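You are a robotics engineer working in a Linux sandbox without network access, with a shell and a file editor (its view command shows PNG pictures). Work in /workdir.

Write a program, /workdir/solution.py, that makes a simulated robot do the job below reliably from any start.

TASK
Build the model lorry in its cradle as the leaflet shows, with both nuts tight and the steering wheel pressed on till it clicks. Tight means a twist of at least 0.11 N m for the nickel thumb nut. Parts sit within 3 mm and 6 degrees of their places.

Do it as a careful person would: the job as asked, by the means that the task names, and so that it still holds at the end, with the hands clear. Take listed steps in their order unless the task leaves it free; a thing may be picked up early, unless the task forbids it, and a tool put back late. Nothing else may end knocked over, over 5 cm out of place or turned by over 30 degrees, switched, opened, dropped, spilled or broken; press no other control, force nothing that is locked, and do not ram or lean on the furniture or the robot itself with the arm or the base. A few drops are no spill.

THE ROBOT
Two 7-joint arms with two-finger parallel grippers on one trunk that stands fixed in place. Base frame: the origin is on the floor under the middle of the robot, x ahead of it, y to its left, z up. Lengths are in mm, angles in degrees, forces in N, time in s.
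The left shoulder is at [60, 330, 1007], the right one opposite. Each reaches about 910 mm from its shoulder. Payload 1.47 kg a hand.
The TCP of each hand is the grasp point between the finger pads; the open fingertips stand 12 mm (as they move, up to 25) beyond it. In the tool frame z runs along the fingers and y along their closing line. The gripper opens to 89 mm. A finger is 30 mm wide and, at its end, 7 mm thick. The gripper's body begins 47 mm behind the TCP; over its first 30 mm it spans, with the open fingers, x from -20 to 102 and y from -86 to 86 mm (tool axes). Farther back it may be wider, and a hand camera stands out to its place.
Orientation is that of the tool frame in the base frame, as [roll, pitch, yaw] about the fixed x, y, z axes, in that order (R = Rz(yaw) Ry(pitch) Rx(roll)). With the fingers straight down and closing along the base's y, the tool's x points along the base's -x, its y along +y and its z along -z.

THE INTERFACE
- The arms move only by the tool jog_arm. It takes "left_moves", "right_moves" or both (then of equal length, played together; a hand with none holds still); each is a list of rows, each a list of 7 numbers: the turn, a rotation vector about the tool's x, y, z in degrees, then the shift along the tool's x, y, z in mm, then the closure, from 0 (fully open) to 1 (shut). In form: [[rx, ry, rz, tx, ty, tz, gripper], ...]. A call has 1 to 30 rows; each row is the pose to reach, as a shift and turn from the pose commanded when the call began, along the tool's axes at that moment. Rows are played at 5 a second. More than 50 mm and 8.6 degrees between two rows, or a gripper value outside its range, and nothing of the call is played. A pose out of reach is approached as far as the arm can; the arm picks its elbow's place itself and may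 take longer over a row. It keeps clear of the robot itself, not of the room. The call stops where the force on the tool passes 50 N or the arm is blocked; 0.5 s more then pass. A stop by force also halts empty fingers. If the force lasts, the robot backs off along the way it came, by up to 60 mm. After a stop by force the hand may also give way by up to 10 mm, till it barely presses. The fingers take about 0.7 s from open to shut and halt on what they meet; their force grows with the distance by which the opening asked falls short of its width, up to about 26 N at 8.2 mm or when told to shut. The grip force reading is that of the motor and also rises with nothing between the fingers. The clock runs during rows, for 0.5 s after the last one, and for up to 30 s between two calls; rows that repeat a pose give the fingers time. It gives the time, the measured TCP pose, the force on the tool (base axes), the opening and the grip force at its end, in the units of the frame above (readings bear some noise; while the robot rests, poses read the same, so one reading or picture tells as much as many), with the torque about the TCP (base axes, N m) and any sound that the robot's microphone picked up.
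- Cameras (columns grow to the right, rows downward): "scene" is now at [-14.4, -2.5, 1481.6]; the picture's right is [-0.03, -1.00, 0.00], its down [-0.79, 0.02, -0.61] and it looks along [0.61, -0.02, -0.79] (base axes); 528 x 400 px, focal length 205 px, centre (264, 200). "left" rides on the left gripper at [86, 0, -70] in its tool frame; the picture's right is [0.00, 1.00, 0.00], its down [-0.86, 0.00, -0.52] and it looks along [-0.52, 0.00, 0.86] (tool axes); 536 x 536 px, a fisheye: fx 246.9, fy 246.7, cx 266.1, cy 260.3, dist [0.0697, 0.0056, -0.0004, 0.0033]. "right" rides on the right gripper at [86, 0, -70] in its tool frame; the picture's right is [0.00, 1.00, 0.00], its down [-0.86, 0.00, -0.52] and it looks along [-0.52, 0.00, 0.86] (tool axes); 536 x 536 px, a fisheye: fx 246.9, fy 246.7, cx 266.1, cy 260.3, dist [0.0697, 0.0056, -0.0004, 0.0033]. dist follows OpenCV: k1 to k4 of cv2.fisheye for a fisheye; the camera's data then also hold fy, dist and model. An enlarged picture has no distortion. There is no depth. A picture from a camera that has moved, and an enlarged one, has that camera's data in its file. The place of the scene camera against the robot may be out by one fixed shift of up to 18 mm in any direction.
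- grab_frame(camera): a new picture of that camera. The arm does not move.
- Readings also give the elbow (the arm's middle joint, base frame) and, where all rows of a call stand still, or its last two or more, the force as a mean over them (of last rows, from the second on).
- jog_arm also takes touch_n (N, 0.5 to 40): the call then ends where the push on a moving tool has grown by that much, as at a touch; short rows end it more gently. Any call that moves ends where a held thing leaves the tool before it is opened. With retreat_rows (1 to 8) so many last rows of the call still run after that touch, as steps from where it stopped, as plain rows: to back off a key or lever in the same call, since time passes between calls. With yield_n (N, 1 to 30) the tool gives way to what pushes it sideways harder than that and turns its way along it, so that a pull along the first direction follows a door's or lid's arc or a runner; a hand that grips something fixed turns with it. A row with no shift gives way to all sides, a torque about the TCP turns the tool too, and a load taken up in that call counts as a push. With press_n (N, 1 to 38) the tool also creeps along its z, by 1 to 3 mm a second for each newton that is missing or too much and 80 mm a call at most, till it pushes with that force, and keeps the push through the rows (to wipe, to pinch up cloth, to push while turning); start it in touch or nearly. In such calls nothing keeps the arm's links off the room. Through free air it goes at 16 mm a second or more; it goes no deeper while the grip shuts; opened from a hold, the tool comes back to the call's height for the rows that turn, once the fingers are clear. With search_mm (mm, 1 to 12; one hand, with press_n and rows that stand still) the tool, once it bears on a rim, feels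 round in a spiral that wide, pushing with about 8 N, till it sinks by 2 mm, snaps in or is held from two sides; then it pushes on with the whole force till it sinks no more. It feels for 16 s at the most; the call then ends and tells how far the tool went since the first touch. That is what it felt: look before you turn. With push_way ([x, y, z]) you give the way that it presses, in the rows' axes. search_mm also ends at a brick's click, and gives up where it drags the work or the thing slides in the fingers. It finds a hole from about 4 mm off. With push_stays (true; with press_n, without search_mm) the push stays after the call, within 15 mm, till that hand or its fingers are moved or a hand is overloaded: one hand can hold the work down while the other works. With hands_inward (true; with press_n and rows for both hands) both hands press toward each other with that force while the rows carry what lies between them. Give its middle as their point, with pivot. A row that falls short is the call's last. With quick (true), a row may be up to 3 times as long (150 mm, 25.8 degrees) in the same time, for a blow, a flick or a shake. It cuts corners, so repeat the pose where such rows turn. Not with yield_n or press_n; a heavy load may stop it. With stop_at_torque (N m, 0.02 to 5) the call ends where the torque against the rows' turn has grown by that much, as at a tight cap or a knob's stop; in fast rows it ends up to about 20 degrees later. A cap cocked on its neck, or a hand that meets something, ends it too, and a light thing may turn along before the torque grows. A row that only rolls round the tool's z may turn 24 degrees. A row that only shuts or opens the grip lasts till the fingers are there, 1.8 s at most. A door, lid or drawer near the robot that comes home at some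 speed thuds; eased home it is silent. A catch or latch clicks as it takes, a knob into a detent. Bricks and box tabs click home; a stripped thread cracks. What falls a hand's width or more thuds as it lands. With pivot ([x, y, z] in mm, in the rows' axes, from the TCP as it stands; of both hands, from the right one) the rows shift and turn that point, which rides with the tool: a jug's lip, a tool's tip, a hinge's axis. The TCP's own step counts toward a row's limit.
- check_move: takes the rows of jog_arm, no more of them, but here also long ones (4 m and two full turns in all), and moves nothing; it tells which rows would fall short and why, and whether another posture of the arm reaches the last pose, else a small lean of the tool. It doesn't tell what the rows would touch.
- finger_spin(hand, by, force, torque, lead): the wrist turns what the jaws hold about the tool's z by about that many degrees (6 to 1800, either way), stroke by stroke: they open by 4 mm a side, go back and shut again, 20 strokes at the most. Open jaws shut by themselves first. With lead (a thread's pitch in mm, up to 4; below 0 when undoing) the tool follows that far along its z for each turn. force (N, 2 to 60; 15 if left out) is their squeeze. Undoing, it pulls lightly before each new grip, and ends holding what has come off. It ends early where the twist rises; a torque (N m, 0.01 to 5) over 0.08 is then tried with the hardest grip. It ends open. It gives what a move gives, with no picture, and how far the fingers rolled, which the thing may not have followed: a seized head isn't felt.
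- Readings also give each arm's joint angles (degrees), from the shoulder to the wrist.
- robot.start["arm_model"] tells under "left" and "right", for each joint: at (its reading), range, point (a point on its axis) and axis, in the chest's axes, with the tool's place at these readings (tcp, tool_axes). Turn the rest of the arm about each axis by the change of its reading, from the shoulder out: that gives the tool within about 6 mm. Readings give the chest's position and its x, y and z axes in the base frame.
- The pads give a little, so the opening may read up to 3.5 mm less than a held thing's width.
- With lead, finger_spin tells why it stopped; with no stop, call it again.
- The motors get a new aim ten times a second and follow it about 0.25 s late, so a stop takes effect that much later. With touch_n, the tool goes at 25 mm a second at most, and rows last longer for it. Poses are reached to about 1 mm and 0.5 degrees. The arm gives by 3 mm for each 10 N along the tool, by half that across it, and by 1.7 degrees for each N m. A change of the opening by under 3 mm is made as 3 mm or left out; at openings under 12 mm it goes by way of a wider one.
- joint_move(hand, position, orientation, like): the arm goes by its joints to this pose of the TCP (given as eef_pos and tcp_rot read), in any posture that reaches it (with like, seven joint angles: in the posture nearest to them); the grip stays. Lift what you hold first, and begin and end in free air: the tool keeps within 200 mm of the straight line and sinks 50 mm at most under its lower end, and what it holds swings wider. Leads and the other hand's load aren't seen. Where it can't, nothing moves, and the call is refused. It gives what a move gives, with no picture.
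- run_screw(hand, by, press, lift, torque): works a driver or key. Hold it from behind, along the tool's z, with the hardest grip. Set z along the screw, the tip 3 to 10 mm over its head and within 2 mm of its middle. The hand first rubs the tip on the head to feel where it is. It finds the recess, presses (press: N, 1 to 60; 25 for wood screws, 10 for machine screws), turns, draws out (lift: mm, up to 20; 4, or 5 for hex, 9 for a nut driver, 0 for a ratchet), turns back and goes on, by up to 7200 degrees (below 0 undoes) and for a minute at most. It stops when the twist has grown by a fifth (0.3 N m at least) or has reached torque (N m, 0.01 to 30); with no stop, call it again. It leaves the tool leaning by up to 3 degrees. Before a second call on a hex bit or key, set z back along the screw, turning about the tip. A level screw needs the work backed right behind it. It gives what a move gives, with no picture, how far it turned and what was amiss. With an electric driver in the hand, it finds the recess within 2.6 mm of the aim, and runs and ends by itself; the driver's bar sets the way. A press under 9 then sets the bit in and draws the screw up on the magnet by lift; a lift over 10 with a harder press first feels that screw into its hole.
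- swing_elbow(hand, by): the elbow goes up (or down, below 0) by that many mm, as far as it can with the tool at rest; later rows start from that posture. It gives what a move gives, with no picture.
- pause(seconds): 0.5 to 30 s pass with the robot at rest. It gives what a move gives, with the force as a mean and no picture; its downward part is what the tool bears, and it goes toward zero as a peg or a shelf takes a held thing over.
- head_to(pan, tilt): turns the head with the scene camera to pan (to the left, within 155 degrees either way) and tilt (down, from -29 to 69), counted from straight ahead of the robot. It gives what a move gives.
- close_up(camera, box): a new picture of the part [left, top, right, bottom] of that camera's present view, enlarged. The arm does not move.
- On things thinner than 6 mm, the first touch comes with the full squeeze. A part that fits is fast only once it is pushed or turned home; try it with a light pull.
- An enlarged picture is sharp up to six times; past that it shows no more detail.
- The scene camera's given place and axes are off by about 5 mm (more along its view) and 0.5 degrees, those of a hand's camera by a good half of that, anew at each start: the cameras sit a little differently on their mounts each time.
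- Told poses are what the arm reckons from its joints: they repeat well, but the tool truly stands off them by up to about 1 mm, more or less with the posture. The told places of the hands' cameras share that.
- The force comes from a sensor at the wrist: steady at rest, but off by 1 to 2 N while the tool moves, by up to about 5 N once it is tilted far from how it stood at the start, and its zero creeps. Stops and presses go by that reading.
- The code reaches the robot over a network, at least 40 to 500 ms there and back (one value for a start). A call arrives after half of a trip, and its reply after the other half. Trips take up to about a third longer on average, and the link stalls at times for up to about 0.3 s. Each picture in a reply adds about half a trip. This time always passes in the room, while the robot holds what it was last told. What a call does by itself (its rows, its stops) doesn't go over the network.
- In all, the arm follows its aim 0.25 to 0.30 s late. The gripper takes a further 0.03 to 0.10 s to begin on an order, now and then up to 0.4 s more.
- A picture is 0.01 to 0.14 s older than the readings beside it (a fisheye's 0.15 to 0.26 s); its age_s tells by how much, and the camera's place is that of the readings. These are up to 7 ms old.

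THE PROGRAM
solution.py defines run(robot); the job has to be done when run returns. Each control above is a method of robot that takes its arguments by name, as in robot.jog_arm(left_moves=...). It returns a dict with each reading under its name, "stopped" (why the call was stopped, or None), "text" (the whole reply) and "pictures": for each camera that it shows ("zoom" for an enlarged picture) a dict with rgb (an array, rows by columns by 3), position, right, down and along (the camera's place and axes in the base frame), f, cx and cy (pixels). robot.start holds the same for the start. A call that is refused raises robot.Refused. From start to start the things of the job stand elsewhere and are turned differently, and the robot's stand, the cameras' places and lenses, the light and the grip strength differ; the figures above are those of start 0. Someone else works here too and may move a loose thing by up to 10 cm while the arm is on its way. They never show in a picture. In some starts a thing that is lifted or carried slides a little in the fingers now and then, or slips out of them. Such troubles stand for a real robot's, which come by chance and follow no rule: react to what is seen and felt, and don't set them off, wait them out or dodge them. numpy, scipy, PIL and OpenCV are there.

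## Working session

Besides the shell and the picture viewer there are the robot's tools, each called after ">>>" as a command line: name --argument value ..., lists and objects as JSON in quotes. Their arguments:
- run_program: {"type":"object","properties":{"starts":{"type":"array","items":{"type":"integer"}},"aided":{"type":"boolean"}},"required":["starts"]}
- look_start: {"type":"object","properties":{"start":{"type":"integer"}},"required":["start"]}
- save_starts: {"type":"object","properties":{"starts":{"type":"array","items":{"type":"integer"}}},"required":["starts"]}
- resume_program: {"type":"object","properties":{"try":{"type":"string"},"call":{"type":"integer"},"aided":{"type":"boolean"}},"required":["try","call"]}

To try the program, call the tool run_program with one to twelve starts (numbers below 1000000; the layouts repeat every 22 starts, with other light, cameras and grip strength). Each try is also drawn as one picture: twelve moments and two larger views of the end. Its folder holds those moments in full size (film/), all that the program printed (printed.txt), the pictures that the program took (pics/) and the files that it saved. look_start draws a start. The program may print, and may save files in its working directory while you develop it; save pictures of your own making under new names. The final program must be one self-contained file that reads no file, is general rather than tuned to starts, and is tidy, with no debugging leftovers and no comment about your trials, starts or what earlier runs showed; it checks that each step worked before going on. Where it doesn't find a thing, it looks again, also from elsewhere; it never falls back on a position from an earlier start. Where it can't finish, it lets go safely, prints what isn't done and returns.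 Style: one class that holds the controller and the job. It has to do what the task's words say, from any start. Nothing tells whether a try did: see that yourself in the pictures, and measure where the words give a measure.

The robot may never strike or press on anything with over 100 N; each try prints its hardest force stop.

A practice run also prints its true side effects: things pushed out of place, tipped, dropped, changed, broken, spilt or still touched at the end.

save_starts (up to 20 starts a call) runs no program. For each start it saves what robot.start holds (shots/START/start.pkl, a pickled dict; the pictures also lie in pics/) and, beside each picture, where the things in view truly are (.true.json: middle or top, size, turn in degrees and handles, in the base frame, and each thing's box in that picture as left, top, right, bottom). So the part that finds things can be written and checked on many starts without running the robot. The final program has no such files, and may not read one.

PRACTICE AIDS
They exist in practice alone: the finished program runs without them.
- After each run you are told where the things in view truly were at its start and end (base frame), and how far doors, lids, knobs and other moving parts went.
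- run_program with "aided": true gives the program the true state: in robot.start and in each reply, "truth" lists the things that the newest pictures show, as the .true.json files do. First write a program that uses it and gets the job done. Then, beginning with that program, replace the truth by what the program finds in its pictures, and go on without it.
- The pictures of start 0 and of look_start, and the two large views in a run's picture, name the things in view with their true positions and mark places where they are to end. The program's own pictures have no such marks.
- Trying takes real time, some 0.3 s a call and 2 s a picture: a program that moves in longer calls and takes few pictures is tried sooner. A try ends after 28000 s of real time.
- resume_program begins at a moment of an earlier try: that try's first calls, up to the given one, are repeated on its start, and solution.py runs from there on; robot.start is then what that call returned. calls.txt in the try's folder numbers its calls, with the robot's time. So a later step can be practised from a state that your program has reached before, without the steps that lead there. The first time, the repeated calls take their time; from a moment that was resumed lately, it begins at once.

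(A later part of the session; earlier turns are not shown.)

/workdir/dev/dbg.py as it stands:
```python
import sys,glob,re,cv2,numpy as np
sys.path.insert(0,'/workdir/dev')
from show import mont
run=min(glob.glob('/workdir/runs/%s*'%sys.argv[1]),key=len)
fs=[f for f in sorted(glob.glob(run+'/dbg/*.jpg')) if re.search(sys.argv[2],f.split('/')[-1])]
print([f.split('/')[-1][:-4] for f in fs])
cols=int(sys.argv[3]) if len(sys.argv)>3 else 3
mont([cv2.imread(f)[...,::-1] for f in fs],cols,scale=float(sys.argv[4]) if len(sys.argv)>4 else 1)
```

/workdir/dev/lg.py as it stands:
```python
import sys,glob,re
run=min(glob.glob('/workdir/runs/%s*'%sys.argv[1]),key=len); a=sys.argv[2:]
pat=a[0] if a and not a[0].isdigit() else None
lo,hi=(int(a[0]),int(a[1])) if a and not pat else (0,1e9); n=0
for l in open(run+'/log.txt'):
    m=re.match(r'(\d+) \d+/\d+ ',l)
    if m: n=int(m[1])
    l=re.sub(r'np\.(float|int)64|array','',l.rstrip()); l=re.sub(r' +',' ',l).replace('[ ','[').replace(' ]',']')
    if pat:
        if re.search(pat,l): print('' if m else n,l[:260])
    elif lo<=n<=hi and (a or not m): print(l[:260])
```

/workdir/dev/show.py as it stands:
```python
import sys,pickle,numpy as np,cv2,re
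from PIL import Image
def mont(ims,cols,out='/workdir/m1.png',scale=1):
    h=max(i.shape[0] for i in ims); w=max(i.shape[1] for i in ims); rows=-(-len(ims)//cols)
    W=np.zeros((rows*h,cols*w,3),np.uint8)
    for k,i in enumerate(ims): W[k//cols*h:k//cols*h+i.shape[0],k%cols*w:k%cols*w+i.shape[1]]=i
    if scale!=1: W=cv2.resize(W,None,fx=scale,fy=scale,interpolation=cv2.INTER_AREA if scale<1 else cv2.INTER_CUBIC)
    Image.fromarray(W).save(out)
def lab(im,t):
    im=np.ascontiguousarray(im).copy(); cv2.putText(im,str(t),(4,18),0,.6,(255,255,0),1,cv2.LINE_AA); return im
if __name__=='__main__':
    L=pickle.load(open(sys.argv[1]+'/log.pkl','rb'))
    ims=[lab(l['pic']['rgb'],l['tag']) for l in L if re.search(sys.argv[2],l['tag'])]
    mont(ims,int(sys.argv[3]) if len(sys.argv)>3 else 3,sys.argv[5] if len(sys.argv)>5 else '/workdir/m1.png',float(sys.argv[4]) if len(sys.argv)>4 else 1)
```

```bash
cd /workdir && cat dev/ev.py | head -30; python3 dev/ev.py 047_start2 60 260 | cut -c1-200
```

```text
import sys,glob,re
# events of a run in short
run=min(glob.glob('/workdir/runs/%s*'%sys.argv[1]),key=len); lo=int(sys.argv[2]) if len(sys.argv)>2 else 0; hi=int(sys.argv[3]) if len(sys.argv)>3 else 1e9
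n=0; last=None; rep=0
for l in open(run+'/log.txt'):
    m=re.match(r'(\d+) \d+/\d+ ',l)
    if m:
        n=int(m[1])
        if lo<=n<=hi and 'out of reach' in l: print(n,'REACH',l.split('arm can')[1][4:90])
        if lo<=n<=hi and 'joint' in l[:25]: print(n,'joint_move')
        continue
    l=re.sub(r'\s+',' ',l.replace('array','').replace("'",'')).strip().replace('[ ','[').replace(' ]',']').replace(' ,',',').replace('. ',' ').replace('.,',',').replace('.]',']').replace('([','[').replace('])',']')
    if not lo<=n<=hi or l.startswith(('lorry','error','hover','step','side (','truth in','hand ','floor')) or (l.startswith('apparent') and 'SLID' not in l): continue
    if l.startswith('plan'):
        if last: rep+=1
        last=(n,l); continue
    if last: print(last[0],last[1][:150],'(+%d)'%rep if rep else ''); last=None; rep=0
    if l.startswith('placed'): l=re.sub(r'\[[^\]]*\] \[[^\]]*\] (?=\S+ \S+$)','',l)
    if l.startswith(('grasp','down')): l=l[:l.index(']')+1] if l.startswith('grasp') else ' '.join(l.split()[:2])
    print(n,l[:170])
62 cal 0.67
62 cal left [0.94 -0.84 7.67 0.15 0 -0.35 432.32 -303.92 90.16] 738.9550987410806 rms [0.12 0.12 0.26]
62 found load bed [327.58 -655.04 738.96] 18.9 1.02
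62 found radiator [346.54 -137.27 738.96] 109.8 1.01
62 found bonnet [403.96 -147.83 738.96] 70.1 1.0
62 found nut [523.45 -467.6 738.96] 0.0 0.94
62 found nut [298.25 -440.37 738.96] -0.1 0.91
62 found roof [453.83 -59.43 738.96] 8.1 0.91
62 found cab [522.51 -90.01 738.96] 160.0 0.88
62 found chassis [291.73 -314.67 738.96] 57.6 0.84
62 found seat [720.52 -86.17 738.96] 71.2 0.77
62 found board holder [501.07 -571.42 738.96] 87.5 0.7
62 holder ways [[0.57, 0.5, 0.36, 0.29], [0.62, 0.61, 0.7, 0.65]]
62 found wheel set [294.02 -46.72 738.96] 19.5 0.69
62 found wheel set [541.22 -229.46 738.96] 6.9 0.68
62 found steering wheel [362.4 -71.65 738.96] 0.0 0.66
62 found wheel set [381.15 11.21 738.96] 97.7 0.57
62 plan wheel set (left, c2.4 w4, tip, [0, 0, 12.22], [7.69, 0, 0], [0.07, -0, 0], goal 0 room 20.0) (+2)
65 refit wheel set [0.72 0.72] [0.23 0.26 -0.31] 0.25
65 plan wheel set (left, c2.2 w4, tip, [0, 0, 12.22], [7.94, 0, 0], [0.07, -0, 0], goal 0 room 20.0) 
71 grasp [0.81 -0.07 -0.16]
80 down 0.5
82 placed wheel set [0.68 0.68 0.5 0.5]
82 sits [0.19 0.56 -0.07] [-0.2 0.08 0.39] aside 0.7 rise 0.1
82 plan wheel set (right, c2.5 w4, tip, [0, 0, 12.22], [-83.08, -0, 0], [0.23, -0, 0], goal 0 room 20.0) (+1)
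87 refit wheel set [0.75 0.75] [-0.19 0.08 -0.31] 0.17
87 plan wheel set (right, c2.0 w4, tip, [0, 0, 12.22], [-82.91, 0, 0], [0.23, -0, 0], goal 0 room 20.0) 
93 grasp [-0.55 0.21 0.8]
102 down -0.3
104 placed wheel set [0.67 0.67 0.49 0.41]
104 sits [1.06 -0.39 -0.14] [-0.24 0.33 0.04] aside 1.2 rise 0.1
104 plan wheel set (right, c2.3 w4, tip, [0, 0, 12.22], [109.52, 0, 0], [0.15, -0, 0], goal 0 room 20.0) 
107 refit wheel set [0.71 0.71] [0.28 -0.83 -0.25] 0.01
107 plan wheel set (right, c2.0 w4, tip, [0, 0, 12.22], [109.53, 0, 0], [0.15, -0, 0], goal 0 room 20.0) 
113 grasp [0.02 0.75 -0]
123 down -0.2
125 placed wheel set [0.66 0.67 0.48 0.41]
125 sits [-0.56 -0.47 -0.22] [-0.32 -0.18 0.03] aside 0.7 rise 0.0
125 plan chassis (right, c4.3 w44, tip, [16, 0, 16], [57.61, 0, 0], [90.1, -0, 0], goal 0 room 20.0) 
128 refit chassis [0.8 0.8 0.62] [0.09 -0.74 -0.34] -0.04
128 plan chassis (right, c4.1 w44, tip, [16, 0, 16], [57.56, 0, 0], [90.1, -0, 0], goal 0 room 20.0) 
134 grasp [-0.87 -0.25 0.21]
136 SETBACK the chassis slipped out of the fingers
139 search chassis [[479.16, -389.79, 759.16], [316.74, -364.51, 748.44], [544.47, -441.37, 748.1]]
148 locate chassis 0.51 [363.9 -377.99 759.3] 166.48
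157 locate chassis 0.67 [364.24 -377.84 759.1] 166.41
157 sits [-74.99 69.83 13.35] [-57.13 164.75 -19.59] aside 138.3 rise 0.9
157 plan chassis (right, c13.4 w44, tip, [-23.4, 0, 12.52], [-43.91, -29.17, 15.61], [-135, 74, -0], goal 7 room 7.0) (+13)
161 refit chassis [0.86 0.85] [-1.16 1.82 0.48] -0.1
161 plan chassis (right, c12.7 w44, tip, [-21.66, 0, 13.52], [-44.01, -29.17, 15.61], [-135, 74, -0], goal 7 room 7.0) 
167 grasp [-0.59 0.51 0.06]
176 search chassis [[255.39, -679.31, 747.94]]
182 REACH row 1'}

183 joint_move
183 unwound [-169 12 115 105 -11 81 8] [-70 -5 8 105 1 79 -1]
191 locate chassis 0.1 [272.68 -803.42 844.14] 94.52
200 locate chassis 0.61 [323.52 -863.74 759.61] 122.43
200 sits [-549.5 98.4 6.89] [50.99 -133.2 -73.28] aside 634.7 rise 11.9
200 plan chassis (right, c18.8 w14, tip, [-48.47, 16.44, 16], [-90.87, 46.85, 51.64], [-28.48, -9.85, -72.5], goal 26 room 20.0) (+5)
204 refit chassis [0.7 0.69] [0.34 -1.58 0.43] -0.1
204 plan chassis (right, c18.4 w14, tip, [-50.34, 15.21, 16], [-90.97, 46.85, 51.64], [-28.48, -9.85, -72.5], goal 26 room 20.0) 
210 SETBACK the fingers met something beside the chassis
213 search chassis [[332.17, -875.63, 748.94], [251.76, -794.52, 748.55], [384.97, -953.16, 748.46]]
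216 REACH row 6 (row 6: joint 6, 7 at its end (1 is at the shoulder); short by 6.0 mm and 6.0 de
219 REACH row 1'}

220 joint_move
220 unwound [-56 29 -15 61 -173 -90 176] [-59 -5 -4 106 -1 79 1]
228 locate chassis 0.63 [323.44 -863.19 760.38] 122.1
228 sits [-548.94 98.41 7.57] [50.9 -133.04 -73.77] aside 634.2 rise 13.0
228 plan chassis (right, c20.8 w14, tip, [-50.34, 15.21, 16], [-90.6, 46.97, 51.14], [-28.48, -9.85, -72.5], goal 26 room 20.0) (+5)
231 refit chassis [0.63 0.63] [0.73 -1.59 0.53] 0.15
231 plan chassis (right, c19.4 w14, tip, [-39.56, 25.04, 16], [-103.3, 52.58, 60.99], [-18.88, -6.72, -71.12], goal 26 room 20.0) 
238 SETBACK the fingers met something beside the chassis
241 search chassis [[331.92, -874.41, 748.94], [251.54, -792.62, 748.55], [385.28, -952.3, 748.45]]
250 locate chassis 0.62 [323.14 -862.58 761.41] 121.82
250 sits [-548.32 98.67 8.54] [50.67 -132.87 -74.07] aside 633.7 rise 14.0
250 plan chassis (right, c20.8 w14, tip, [-48.61, 14.21, 16], [-90.51, 47.18, 50.88], [-28.48, -9.85, -72.5], goal 26 room 20.0) (+5)
253 refit chassis [0.61 0.61] [0.34 -1.65 0.03] 0.15
253 plan chassis (right, c20.3 w14, tip, [-48.61, 14.21, 16], [-90.37, 47.18, 50.88], [-28.48, -9.85, -72.5], goal 26 room 20.0) 
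259 SETBACK the fingers met something beside the chassis
```

View /workdir/runs/047_start2/film.png

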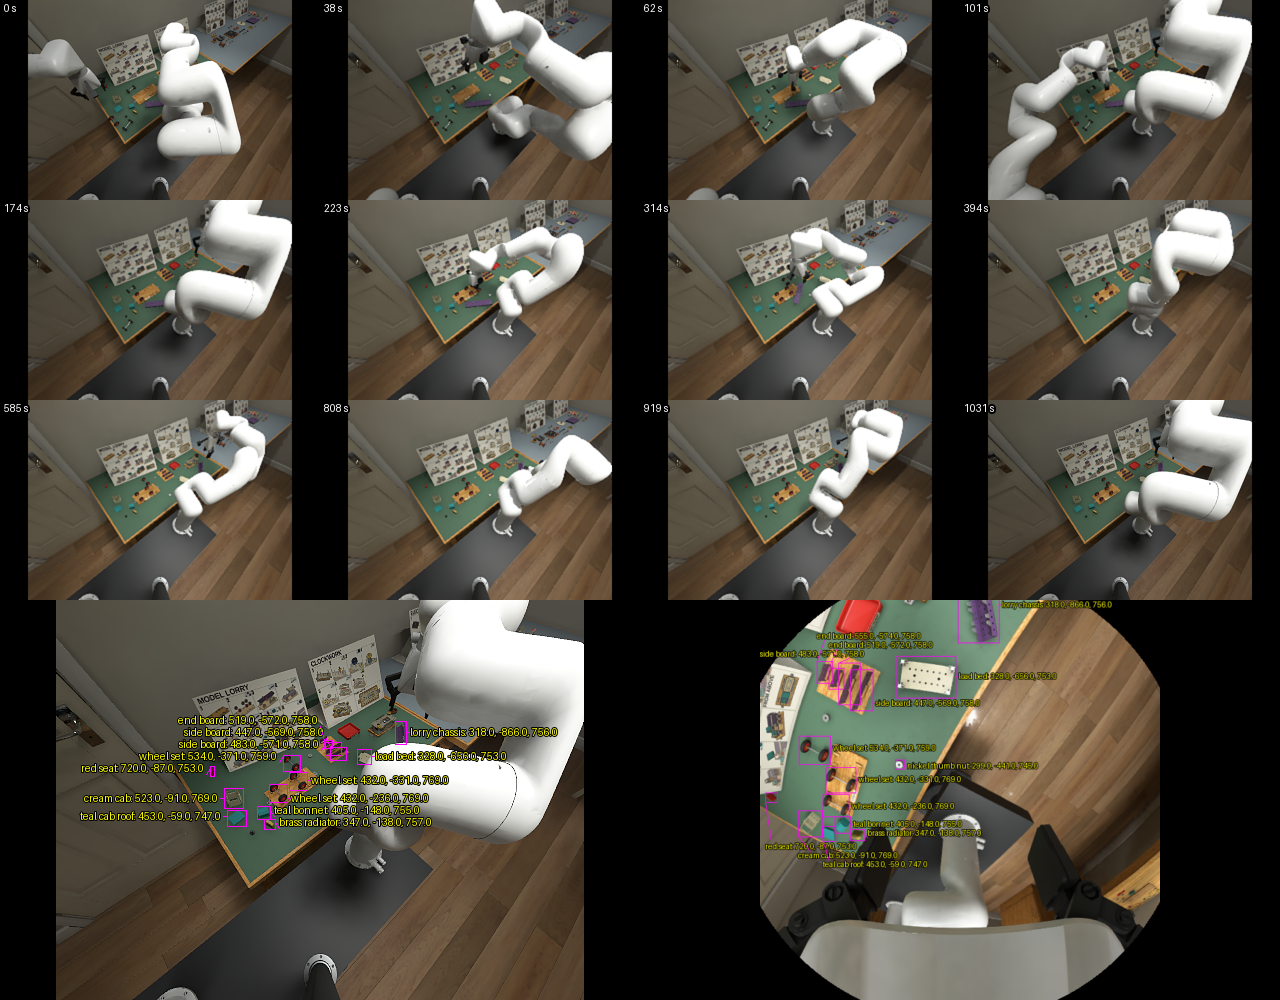

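```bash
cd /workdir && python3 dev/lg.py 047_start2 128 176 | grep -v "^plan\|truth in" | cut -c1-230; python3 dev/dbg.py 047_start2 '139_search|157_loc|200_loc|204_ref' 2 0.6
```

```text
128 253/242 jog_a r 12 [301.1, -300.2, 831.1] [-179.7, 0.1, 57.2] w 68.0 F [-0.2, -0.1, -0.1] [-122, 55, 121, 168, -53, 62, -12]
 refit chassis [0.8 0.8 0.62] [0.09 -0.74 -0.34] -0.04
130 255/244 jog_a r 2 [301.1, -300.3, 831.1] [-179.7, 0.1, 57.2] w 68.0 F [-0.4, 0.0, -0.1] [-122, 55, 121, 168, -53, 62, -12]
131 256/246 jog_a r 5 [299.7, -302.0, 824.1] [179.8, -0.3, 57.7] w 58.0 F [-0.1, -0.6, 0.0] [-123, 55, 120, 169, -55, 61, -12]
132 257/249 jog_a r 2 {'touch_n': 3} [300.9, -302.9, 785.0] [-179.6, 0.1, 57.7] w 58.0 F [-0.2, -0.1, -0.6] [-112, 63, 102, 168, -72, 66, -3]
133 258/250 jog_a r 4 {'touch_n': 3} [300.9, -301.5, 778.9] [179.9, -0.4, 57.7] w 58.0 F [-0.2, 0.0, 0.0] [-111, 64, 99, 168, -76, 67, -2]
134 259/252 jog_a r 2 [300.9, -301.5, 779.0] [179.8, -0.4, 57.6] w 44.0 F [-0.6, 0.0, 0.2] [-111, 64, 99, 168, -76, 66, -1]
grasp [-0.87 -0.25 0.21] [0.2 -0.4 0.04] 44.0
135 260/253 jog_a r 3 [300.7, -300.7, 824.2] [179.9, -0.4, 57.7] w 44.0 F [-0.2, -0.3, -1.6] [-113, 72, 111, 167, -66, 77, -3]
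136 262/255 jog_a r 9 [431.1, -334.3, 831.8] [179.9, 0.5, 90.3] w 36.0 F [-1.2, -1.2, -0.9] [-92, 69, 99, 141, -71, 80, -41] stopped in row 9 (right hand): the held thing left the tool; the comma
SETBACK the chassis slipped out of the fingers
137 262/256 jog_a r 2 [431.0, -334.4, 861.6] [179.9, 0.4, 90.1] w 12.8 F [-0.3, -0.3, -2.2] [-92, 68, 104, 140, -66, 82, -42]
138 263/257 jog_a r 2 [430.9, -334.4, 861.4] [179.9, 0.4, 90.1] w 12.8 F [-0.3, -0.3, -2.2] [-92, 68, 104, 140, -66, 82, -42]
139 266/261 jog_a r 17 [366.2, -346.6, 999.8] [179.7, -15.0, -3.3] w 12.8 F [-0.2, -0.2, -1.3] [-125, 67, 140, 150, -46, 79, 41]
 search chassis [[479.16, -389.79, 759.16], [316.74, -364.51, 748.44], [544.47, -441.37, 748.1]]
141 269/262 jog_a r 2 [366.2, -346.6, 999.7] [179.7, -15.0, -3.3] w 12.8 F [-0.1, -0.2, -1.2] [-125, 67, 140, 150, -46, 79, 41]
142 271/268 jog_a r 19 [479.4, -390.8, 930.7] [179.7, -0.3, 106.7] w 88.8 F [-0.3, -0.4, -0.2] [-89, 72, 109, 124, -64, 94, -67] {'heard': 'thud'}
144 273/269 jog_a r 2 [479.4, -390.7, 930.7] [179.7, -0.3, 106.7] w 88.8 F [-0.3, -0.4, -0.1] [-89, 72, 109, 124, -64, 94, -67]
145 274/273 jog_a r 20 [479.1, -389.8, 930.7] [-180.0, 0.1, -8.3] w 88.8 F [-0.2, 0.1, -0.2] [-96, 51, 105, 126, -50, 78, 39]
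147 276/274 jog_a r 2 [479.2, -389.8, 930.7] [-180.0, 0.1, -8.3] w 88.8 F [-0.1, -0.1, -0.2] [-96, 51, 105, 126, -50, 78, 39]
148 277/279 jog_a r 20 [478.8, -389.8, 930.6] [179.8, 0.0, -123.1] w 88.8 F [-0.1, -0.2, 0.0] [-108, 26, 106, 129, -28, 62, 137]
 locate chassis 0.51 [363.9 -377.99 759.3] 166.48
150 295/289 jog_a r 2 [478.9, -389.8, 930.6] [179.8, 0.1, -123.1] w 88.8 F [-0.1, -0.2, -0.4] [-108, 26, 106, 129, -28, 62, 137]
151 296/291 jog_a r 7 [364.4, -379.2, 930.6] [-179.9, 0.1, -124.1] w 88.8 F [-0.2, -0.6, 0.0] [-133, 47, 131, 149, -36, 71, 146]
153 297/292 jog_a r 2 [364.5, -379.2, 930.6] [-179.9, 0.1, -124.1] w 88.8 F [-0.3, -0.4, -0.2] [-133, 47, 131, 149, -36, 71, 146]
154 299/297 jog_a r 20 [363.2, -377.8, 930.3] [-179.7, 0.3, -8.9] w 88.8 F [0.1, -0.7, -0.2] [-113, 69, 122, 146, -52, 89, 47]
156 301/298 jog_a r 2 [363.3, -377.9, 930.3] [-179.7, 0.3, -8.9] w 88.8 F [0.0, -0.8, 0.0] [-113, 69, 122, 146, -52, 89, 47]
157 303/303 jog_a r 20 [363.6, -379.0, 931.4] [179.9, -0.1, 105.7] w 88.8 F [0.2, -0.4, -0.1] [-100, 90, 122, 144, -62, 108, -57]
 locate chassis 0.67 [364.24 -377.84 759.1] 166.41
 sits [-74.99 69.83 13.35] [-57.13 164.75 -19.59] aside 138.3 rise 0.9
159 320/314 jog_a r 2 [363.5, -379.0, 931.4] [179.9, -0.1, 105.7] w 88.8 F [0.4, -0.3, -0.1] [-100, 90, 122, 144, -62, 108, -57]
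160 323/321 jog_a r 30 [344.7, -379.3, 829.2] [-165.1, 28.4, -40.5] w 68.0 F [-0.2, -0.2, -0.1] [-117, 70, 92, 144, -43, 75, 61]
161 323/322 jog_a r 4 [344.6, -379.1, 826.6] [-164.2, 28.9, -43.6] w 67.5 F [-0.2, -0.7, -0.4] [-119, 70, 92, 145, -43, 73, 62]
 refit chassis [0.86 0.85] [-1.16 1.82 0.48] -0.1
163 326/324 jog_a r 2 [344.6, -379.1, 826.6] [-164.3, 28.8, -43.6] w 67.5 F [-0.4, -0.7, -0.3] [-119, 70, 92, 145, -43, 73, 62]
164 327/326 jog_a r 5 [346.4, -377.6, 812.2] [-164.3, 29.3, -44.1] w 55.5 F [-0.3, -0.5, -0.5] [-118, 70, 89, 145, -45, 71, 63]
165 327/328 jog_a r 2 {'touch_n': 3} [351.2, -372.2, 788.2] [-164.3, 29.3, -44.1] w 55.5 F [-0.1, -0.3, -0.4] [-115, 71, 84, 145, -48, 68, 63]
166 328/329 jog_a r 4 {'touch_n': 3} [353.7, -372.3, 782.0] [-164.3, 29.4, -44.1] w 55.5 F [0.0, -0.6, -0.4] [-114, 71, 83, 144, -49, 67, 63]
167 329/330 jog_a r 2 [353.7, -372.3, 782.0] [-164.3, 29.3, -44.1] w 44.0 F [-0.2, -0.5, -0.1] [-114, 71, 83, 144, -49, 67, 63]
grasp [-0.59 0.51 0.06] [-0.13 0.11 -0.11] 44.0
168 330/332 jog_a r 3 [352.8, -372.0, 827.2] [-164.4, 29.4, -44.1] w 44.0 F [0.2, -1.1, -2.3] [-117, 71, 91, 144, -43, 72, 64]
169 336/338 jog_a r 30 [282.2, -830.8, 910.2] [-179.7, -74.1, -135.5] w 44.0 F [-0.5, 0.5, -2.6] [-86, 40, 54, 112, -96, 105, 140]
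170 337/340 jog_a r 4 [280.9, -832.1, 842.0] [-179.8, -74.0, -135.4] w 44.0 F [-0.9, 0.8, -2.6] [-83, 49, 49, 110, -101, 106, 146]
171 340/345 jog_a r 30 {'touch_n': 2} [280.8, -832.0, 822.7] [180.0, -74.1, -135.1] w 44.0 F [-0.7, 0.3, -0.9] [-81, 52, 47, 109, -102, 106, 147] stopped in row 22 (right hand): the force on the tool changed by as mu
172 341/346 jog_a r 3 [281.1, -832.0, 822.6] [179.7, -74.3, -134.8] w 44.0 F [-0.6, 0.7, 1.8] [-81, 52, 47, 109, -102, 106, 147]
step 10.4 4.4 [-0.01 0.18]
173 342/348 jog_a r 2 [281.2, -831.7, 822.5] [179.5, -74.4, -134.6] w 51.5 F [-0.2, 1.4, -0.8] [-81, 52, 47, 109, -102, 106, 147]
174 342/349 jog_a r 2 [280.7, -831.9, 856.7] [-178.9, -73.9, -136.2] w 51.5 F [-0.5, 0.2, -1.7] [-83, 46, 49, 111, -99, 104, 145]
175 343/350 jog_a r 2 [281.0, -831.8, 856.6] [-178.9, -73.9, -136.2] w 51.5 F [-0.6, 0.6, -1.3] [-83, 46, 49, 111, -99, 104, 145]
176 345/354 jog_a r 17 [243.3, -786.6, 999.4] [-180.0, -14.9, -67.9] w 51.5 F [-0.2, -0.4, -1.5] [-159, 43, 108, 121, -50, 66, 35]
 search chassis [[255.39, -679.31, 747.94]]
[]Traceback (most recent call last):
  File "/workdir/dev/dbg.py", line 8, in <module>
    mont([cv2.imread(f)[...,::-1] for f in fs],cols,scale=float(sys.argv[4]) if len(sys.argv)>4 else 1)
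    ~~~~^^^^^^^^^^^^^^^^^^^^^^^^^^^^^^^^^^^^^^^^^^^^^^^^^^^^^^^^^^^^^^^^^^^^^^^^^^^^^^^^^^^^^^^^^^^^^^^
  File "/workdir/dev/show.py", line 4, in mont
    h=max(i.shape[0] for i in ims); w=max(i.shape[1] for i in ims); rows=-(-len(ims)//cols)
ValueError: max() iterable argument is empty
```

View /workdir/m1.png

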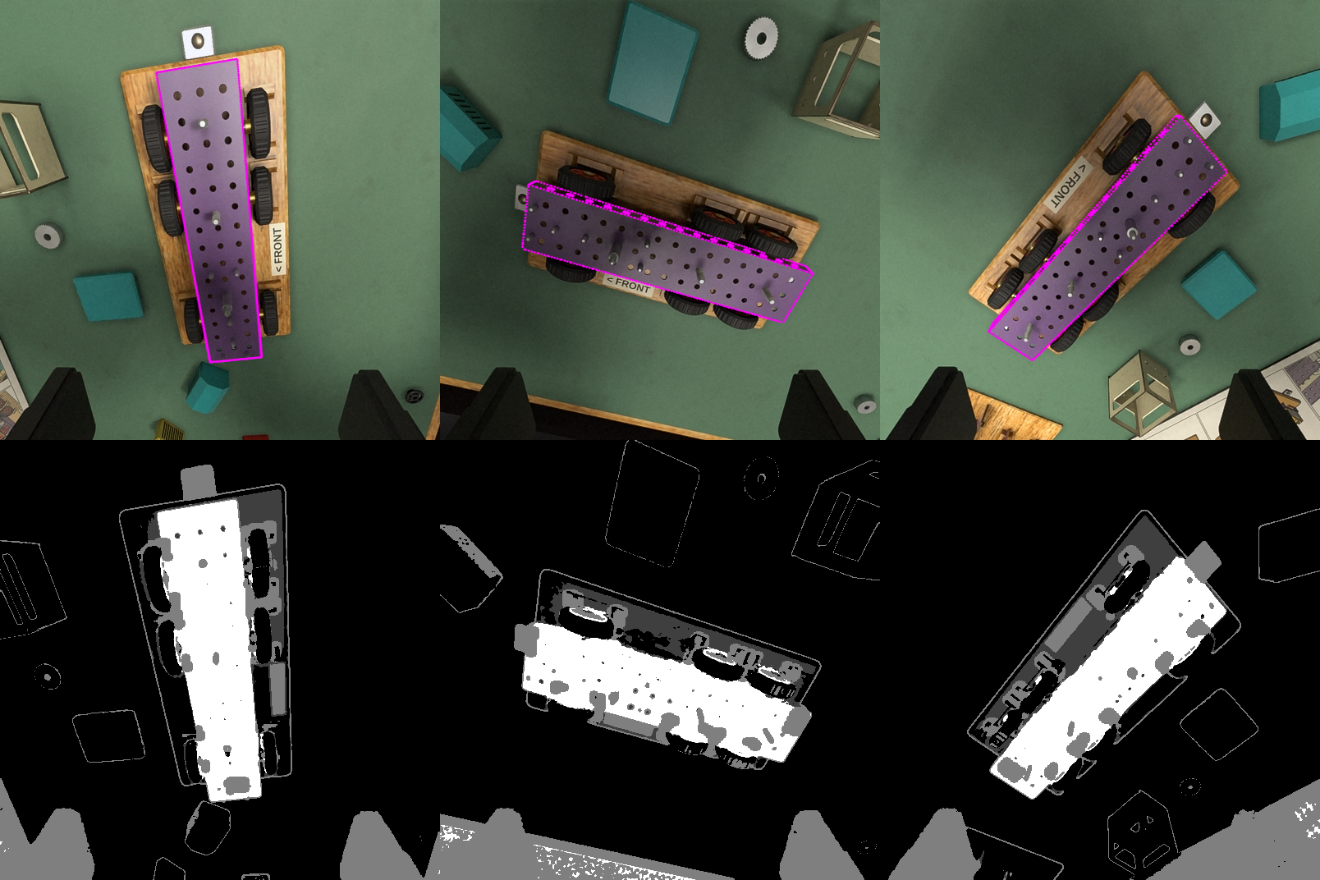

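```bash
cd /workdir && cat dev/dbg.py; ls runs/047_start2/dbg | sed -n 28,50p | tr '\n' ' '; python3 dev/dbg.py 047_start2 'search|157|200|204' 2 0.6 | head -3
```

```text
import sys,glob,re,cv2,numpy as np
sys.path.insert(0,'/workdir/dev')
from show import mont
run=min(glob.glob('/workdir/runs/%s*'%sys.argv[1]),key=len)
fs=[f for f in sorted(glob.glob(run+'/dbg/*.jpg')) if re.search(sys.argv[2],f.split('/')[-1])]
print([f.split('/')[-1][:-4] for f in fs])
cols=int(sys.argv[3]) if len(sys.argv)>3 else 3
mont([cv2.imread(f)[...,::-1] for f in fs],cols,scale=float(sys.argv[4]) if len(sys.argv)>4 else 1)
088_refit_wheel_set.jpg 088_refit_wheel_set.pkl 096_hand_wheel_set.jpg 096_hand_wheel_set.pkl 096_lorry.jpg 099_hand_wheel_set.jpg 099_hand_wheel_set.pkl 099_lorry.jpg 105_lorry.jpg 105_placed_wheel_set.jpg 105_placed_wheel_set.pkl 108_refit_wheel_set.jpg 108_refit_wheel_set.pkl 116_hand_wheel_set.jpg 116_hand_wheel_set.pkl 116_lorry.jpg 119_hand_wheel_set.jpg 119_hand_wheel_set.pkl 119_lorry.jpg 126_lorry.jpg 126_placed_wheel_set.jpg 126_placed_wheel_set.pkl 129_refit_chassis.jpg ['140_search_chassis', '177_search_chassis', '214_search_chassis', '242_search_chassis', '263_search_chassis', '285_search_chassis', '307_search_chassis', '334_search_chassis', '362_search_chassis', '383_search_chassis']
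```

```bash
cd /workdir && python3 - <<'EOF'
import cv2,numpy as np,glob
d='runs/047_start2/dbg/'
a=[cv2.imread(d+'140_search_chassis.jpg'),cv2.imread(d+'177_search_chassis.jpg'),cv2.imread(glob.glob(d+'205_refit*.jpg')[0])]
b=cv2.imread(glob.glob(d+'158_locate*.jpg')[0]); c=cv2.imread(glob.glob(d+'201_locate*.jpg')[0])
cv2.imwrite('m1.png',cv2.resize(np.vstack([np.hstack(a),b,c]),None,fx=.75,fy=.75))
EOF
```

```text
(no output)
```

View /workdir/m1.png

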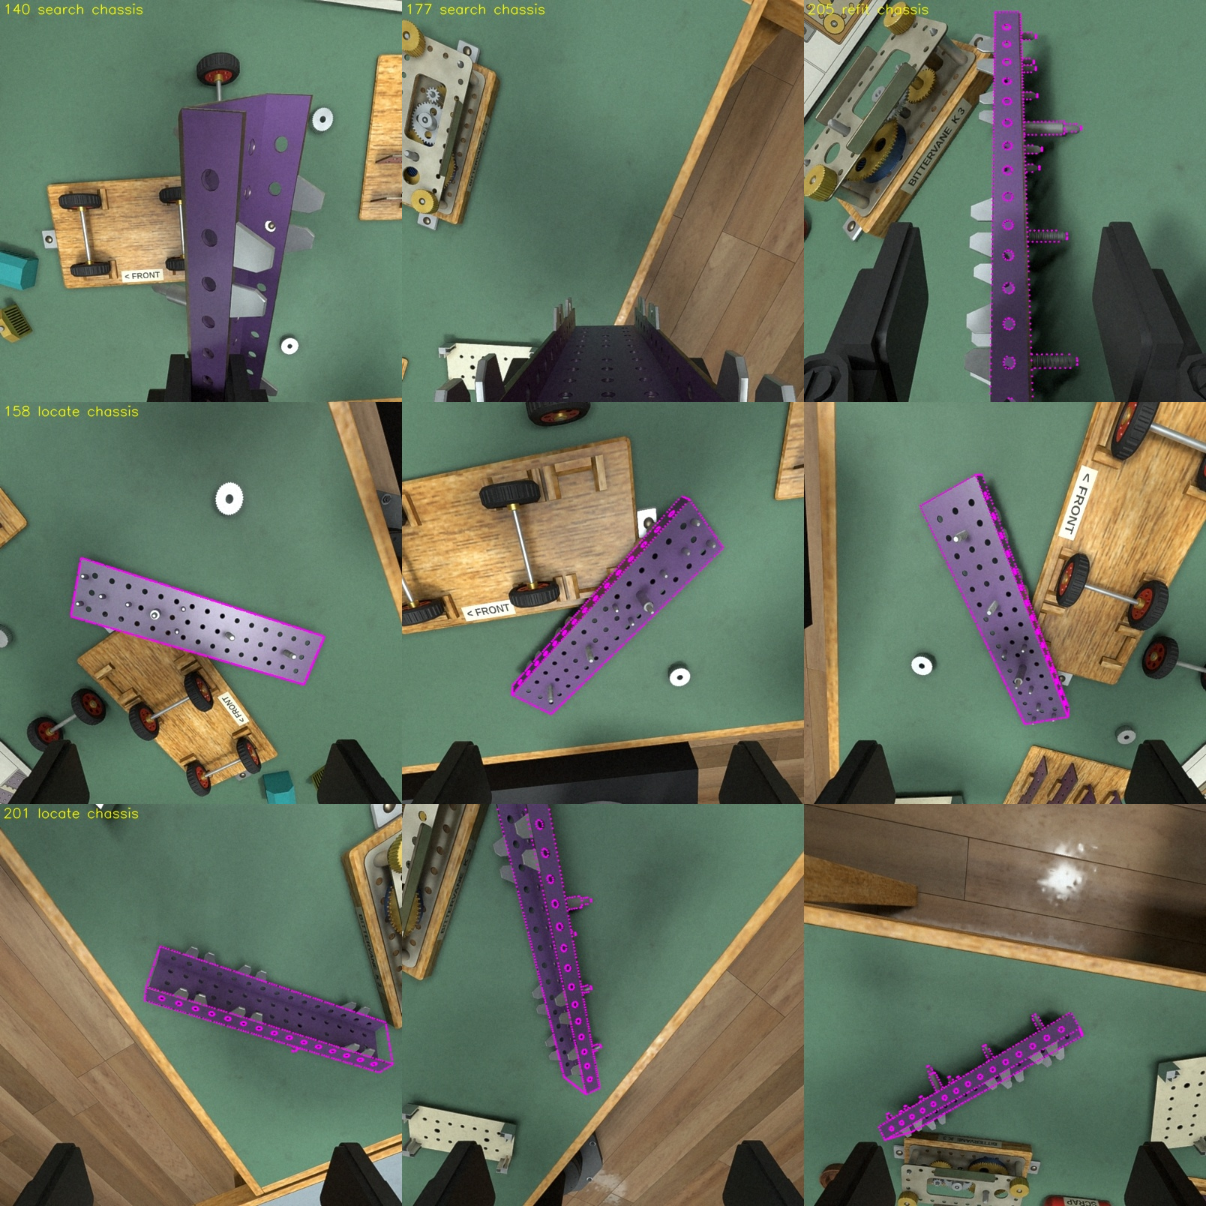

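```bash
cd /workdir && python3 dev/ev.py 047_start4 280 400 | cut -c1-170; echo; python3 dev/ev.py 047_start7 195 520 | grep -v "^[0-9]* \(down\|grasp\)" | cut -c1-150
```

```text
312 placed nut [0.41 0.41 0.47 0.21]
312 sits [2.12 1.44 2.29] [-0.39 0.75 0] aside 2.6 rise 2.4
316 placed nut [0.55 0.55 0.54 0.27]
316 sits [0.47 0.04 -0.08] [-0.12 1.16 0.03] aside 0.6 rise 0.1
316 plan end board (right, c2.7 w1, tip, [0, 0, 21], [90.51, 0, 0], [0.65, -0, 0], goal 1 room 13.3) (+1)
320 refit end board [0.5 0.78] [-1.91 2.34 -0.05] 0.1
320 plan end board (right, c2.6 w1, tip, [0, 0, 21], [90.61, 0, 0], [0.65, -0, 0], goal 1 room 13.2) 
326 grasp [-0.23 0.29 -1.16]
338 down 0.0
340 placed end board [0.68 0.67 0.61 0.57]
340 sits [-0.34 -0.24 -0.42] [-0.68 -0.07 0.21] aside 0.4 rise -0.4
340 plan end board (right, c2.7 w1, tip, [0, 0, 21], [-89.49, -0, -0], [0.86, -0, 0], goal 0 room 13.3) 
343 refit end board [0.73 0.73] [-2.85 1.94 -0.1] -0.15
343 plan end board (right, c2.4 w1, tip, [0, 0, 21], [-89.64, 0, 0], [0.86, -0, 0], goal 0 room 13.2) 
349 grasp [-0.23 0.46 0.22]
351 SETBACK the end board slipped out of the fingers
354 search end board [[387.95, -490.78, 750.01]]
363 locate end board 0.94 [386.73 -491.36 740.79] 89.81
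363 sits [47.06 19.64 -52.91] [-89.78 2.7 -2.93] aside 58.5 rise -52.0
363 plan end board (right, c22.4 w41, tip, [-0, 7.35, 16.69], [-92.8, -29.81, -0.16], [90.86, 60, 0], goal 0 room 9.9) 
366 refit end board [0.82 0.82] [-0.26 0.49 -0.05] 0.28
366 plan end board (right, c22.4 w41, tip, [-0, 7.35, 16.69], [-92.52, -29.81, -0.16], [90.86, 60, 0], goal 0 room 9.7) 
372 grasp [-0.52 1.39 -0.77]
374 SETBACK the end board slipped out of the fingers
377 search end board [[410.63, -478.52, 750.01], [201.11, -465.3, 748.62]]
386 locate end board 0.75 [412.01 -476.12 747.47] 87.54
386 sits [8.91 22.34 -46.79] [63.44 64.99 46.65] aside 29.2 rise -40.4
386 plan end board None (+16)
386 SETBACK no hold suits the end board
390 search end board [[410.35, -479.61, 750.05]]
399 locate end board 0.65 [411.83 -476.11 747.22] 86.48
399 sits [9.08 22.25 -47.29] [62.72 64.26 47.39] aside 29.4 rise -41.0
399 plan end board None (+16)
399 SETBACK no hold suits the end board

197 locate nut 0.22 [642.19 83.26 796.56] 84.74
208 locate nut 0.64 [530.97 0.15 745.11] 0.0
208 sits [53.51 157.51 -60.22] [0 0 -2.77] aside 166.3 rise -60.2
208 sits [1.51 157.51 -60.22] [0 0 -2.77] aside 157.5 rise -60.2
208 plan nut (left, c5.2 w19, tip, [0, 0, 7], [27.19, -0, 0], [89.95, -0, -0], goal 1 room 20.0) 
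214 refit nut [0.56 0.56] [0.45 -0.03 0.12] 0.0
214 plan nut (left, c4.6 w19, tip, [0, 0, 7], [27.19, -0, 0], [89.95, -0, -0], goal 1 room 20.0) 
232 placed nut [0.51 0.51 0.51 0.29]
232 sits [0.48 -0.42 0.07] [0.52 0.31 -0.01] aside 0.7 rise 0.2
273 placed nut [0.6 0.6 0.6 0.32]
273 sits [0.67 0.36 0.63] [-0.26 0.57 -0] aside 0.8 rise 0.7
273 plan nut (left, c5.3 w19, tip, [0, 0, 7], [-134.99, -0, 0], [74.3, -0, 0], goal 0 room 20.0) 
278 refit nut [0.39 0.39] [-1.33 0.6 0.09] 0.0
278 plan nut (left, c4.9 w19, tip, [0, 0, 7], [-134.99, -0, 0], [74.3, -0, 0], goal 0 room 20.0) 
286 SETBACK the nut slipped out of the fingers
291 search nut [[665.57, 85.02, 804.84], [666.24, 59.08, 804.97], [691.75, 60.17, 804.83]]
302 locate nut 0.21 [624.87 147.27 850.58] 85.38
311 locate nut 0.06 [660.39 89.69 809.19] 70.76
320 locate nut 0.57 [651.97 0.08 745.59] 6.75
320 sits [-33.32 71.23 -59.92] [6.75 0.37 6.49] aside 78.1 rise -58.8
320 plan nut (left, c6.3 w19, tip, [8, -0, 7], [-129.21, 6.75, -0.01], [89.3, -0, 0], goal 0 room 13.2) 
323 refit nut [0.3 0.3] [-0.26 -0.15 0.06] 0.03
323 SETBACK the nut is not where it was
327 search nut [[668.49, 59.35, 805.16], [692.38, 62.24, 804.9], [652.54, -0.25, 750.93]]
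336 locate nut 0.69 [651.8 -0 745.26] 6.95
336 sits [-33.3 71.42 -60.25] [6.79 1.49 -5.42] aside 78.2 rise -59.1
336 plan nut (left, c6.9 w19, tip, [8, -0, 7], [-126.13, 6.95, 0.02], [89.3, -0, 0], goal 0 room 13.9) 
340 refit nut [0.31 0.31] [0.01 0.38 0.06] -4.36
340 SETBACK the nut is not where it was
346 search nut [[665.1, 85.3, 804.86], [666.56, 58.91, 805.09], [691.34, 60.36, 804.88]]
357 locate nut 0.11 [633.43 130.7 850.13] 61.02
366 locate nut 0.62 [652.03 0.29 745.86] 5.45
366 sits [-32.96 70.89 -59.67] [4.9 -2.4 7.18] aside 77.9 rise -58.8
370 REACH row 1'}

371 joint_move
366 plan nut (left, c6.9 w19, tip, [8, -0, 7], [-143.46, 5.28, -1.38], [89.3, -0, 0], goal 0 room 9.3) 
371 unwound [-47 -12 65 105 10 81 -8] [23 -4 1 105 0 79 0]
373 refit nut [0.32 0.31] [-0.38 -0.25 0.05] -0.0
373 SETBACK the nut is not where it was
377 search nut [[668.04, 60.01, 805.03], [693.0, 62.32, 804.74], [689.25, 84.74, 804.74]]
386 locate nut 0.55 [652.14 -0.07 745.89] 5.92
386 sits [-33.52 71.14 -59.63] [5.92 0.23 4.5] aside 78.2 rise -58.7
386 plan nut (left, c6.4 w19, tip, [4, 0, 7], [-131.2, 5.92, -0], [-135.7, -0, -0], goal 0 room 9.0) 
390 refit nut [0.32 0.32] [-0.24 0.26 0.07] 0.02
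390 SETBACK the nut is not where it was
396 search nut [[665.95, 59.76, 805.16], [665.23, 87.08, 805.0], [691.69, 60.36, 804.94]]
407 locate nut 0.7 [651.94 -0.04 745.47] 5.95
407 sits [-33.54 71.21 -60.05] [5.29 2.72 -4.91] aside 78.2 rise -59.1
407 plan nut (left, c6.0 w19, tip, [6, 0, 7], [-110.62, 5.95, -0.03], [89.3, -0, 0], goal 0 room 9.4) 
410 refit nut [0.32 0.32] [-0.15 0.42 0.08] -4.32
410 SETBACK the nut is not where it was
416 search nut [[664.04, 86.51, 804.52], [665.34, 59.28, 804.87], [691.11, 59.85, 804.91]]
427 locate nut 0.19 [718.13 58.75 863.57] 78.6
436 locate nut 0.4 [652.56 0.14 749.86] 37.64
436 sits [-32.42 67.37 -54.65] [-33.61 -17.01 -6.96] aside 77.8 rise -48.9
440 REACH row 1'}

441 joint_move
436 plan nut (left, c9.8 w19, tip, [8, -0, 7], [66.95, 37.64, 0.36], [89.3, -0, 0], goal 0 room 11.3) 
441 unwound [-112 6 137 104 -4 80 4] [21 -4 2 104 -0 80 0]
443 refit nut [0.35 0.34] [-0.74 -0.6 -0.02] 0.01
443 plan nut (left, c9.8 w19, tip, [-8, -0, 7], [66.97, 37.64, 0.36], [89.3, 0, 0], goal 0 room 11.7) 
```

```bash
cd /workdir && cat > dev/pic.py <<'EOF'
import sys,glob,re,cv2,numpy as np
# pic.py SCALE RUN:CALL[:word] ... -> m1.png, packed in rows of three tiles (call numbers as ev.py prints them)
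tiles=[]
for a in sys.argv[2:]:
    r,n,*w=a.split(':'); run=min(glob.glob('/workdir/runs/%s*'%r),key=len)
    fs=[f for k in (1,0,2,3) for f in sorted(glob.glob(run+'/dbg/%03d_*%s*.jpg'%(int(n)+k,w[0] if w else '')))][:1]
    if not fs: print('none for',a); continue
    im=cv2.imread(fs[0]); tiles+=[im[:,i:i+536] for i in range(0,im.shape[1],536)]
c=3 if len(tiles)<10 else 4
tiles+=[np.zeros_like(tiles[0])]*(-len(tiles)%c)
s=float(sys.argv[1]); cv2.imwrite('/workdir/m1.png',cv2.resize(np.vstack([np.hstack(tiles[i:i+c]) for i in range(0,len(tiles),c)]),None,fx=s,fy=s,interpolation=cv2.INTER_AREA))
EOF
python3 dev/pic.py 0.75 047_start4:386:locate 047_start7:320:locate 047_start7:323:refit 047_start7:327:search 047_start7:278:refit; python3 dev/lg.py 047_start4 366 377 | cut -c1-220
```

```text
366 637/740 jog_a r 12 [385.9, -500.0, 814.3] [179.5, 29.4, -93.2] w 64.9 F [0.0, -0.3, 0.3] [-5, 11, -35, 133, 33, 62, 30]
 refit end board [0.82 0.82] [-0.26 0.49 -0.05] 0.28
plan end board ('right', 'c22.4 w41', 'tip', ([-0. , 7.35, 16.69]), ([-92.52, -29.81, -0.16]), ([90.86, 60. , 0.]), 'goal 0 room 9.7')
368 640/743 jog_a r 2 [385.8, -499.9, 814.2] [179.5, 29.4, -93.2] w 64.9 F [0.2, -0.5, 0.3] [-5, 11, -35, 133, 33, 62, 30]
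369 641/745 jog_a r 5 [385.8, -501.3, 778.1] [-179.7, 30.0, -92.2] w 54.7 F [0.3, -0.4, -0.1] [-7, 18, -33, 133, 39, 59, 23]
370 641/746 jog_a r 2 {'touch_n': 3} [386.0, -500.6, 775.0] [179.5, 30.0, -92.6] w 54.7 F [0.0, 0.3, -0.4] [-7, 19, -33, 133, 39, 59, 23]
371 642/749 jog_a r 12 {'touch_n': 1.5} [385.8, -500.0, 766.9] [179.5, 30.0, -92.6] w 54.7 F [0.1, -0.6, 0.2] [-7, 20, -32, 133, 40, 59, 22] stopped in row 10 (right hand): the force on the tool changed by as mu
372 643/750 jog_a r 2 [386.8, -500.9, 768.4] [-180.0, 29.9, -92.4] w 42.2 F [0.7, -0.8, 4.8] [-7, 20, -33, 133, 40, 59, 22]
grasp [-0.52 1.39 -0.77] [-0.1 0.09 0.1] 42.2
373 644/752 jog_a r 3 [385.7, -500.8, 811.8] [-180.0, 29.9, -92.4] w 42.2 F [0.1, -0.2, 0.0] [-6, 12, -35, 133, 34, 62, 28]
374 645/754 jog_a r 30 [397.7, -505.0, 822.0] [179.9, 11.7, -54.4] w 0.0 F [0.2, -0.1, 0.1] [2, 5, -31, 136, 10, 50, 18] stopped in row 7 (right hand): the held thing left the tool; the comma
SETBACK the end board slipped out of the fingers
375 646/755 jog_a r 2 [397.3, -504.5, 852.3] [179.9, 11.6, -54.4] w 0.0 F [0.0, -0.5, 0.1] [2, 1, -32, 135, 6, 55, 20]
376 646/756 jog_a r 2 [397.2, -504.6, 852.1] [179.9, 11.6, -54.4] w 0.0 F [0.0, -0.5, 0.2] [2, 1, -32, 135, 6, 55, 20]
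377 648/759 jog_a r 10 [339.0, -474.8, 999.3] [-180.0, -15.1, -27.4] w 0.0 F [0.1, -0.5, -0.1] [-2, -49, -20, 153, -20, 60, 17]
 search end board [[410.63, -478.52, 750.01], [201.11, -465.3, 748.62]]
```

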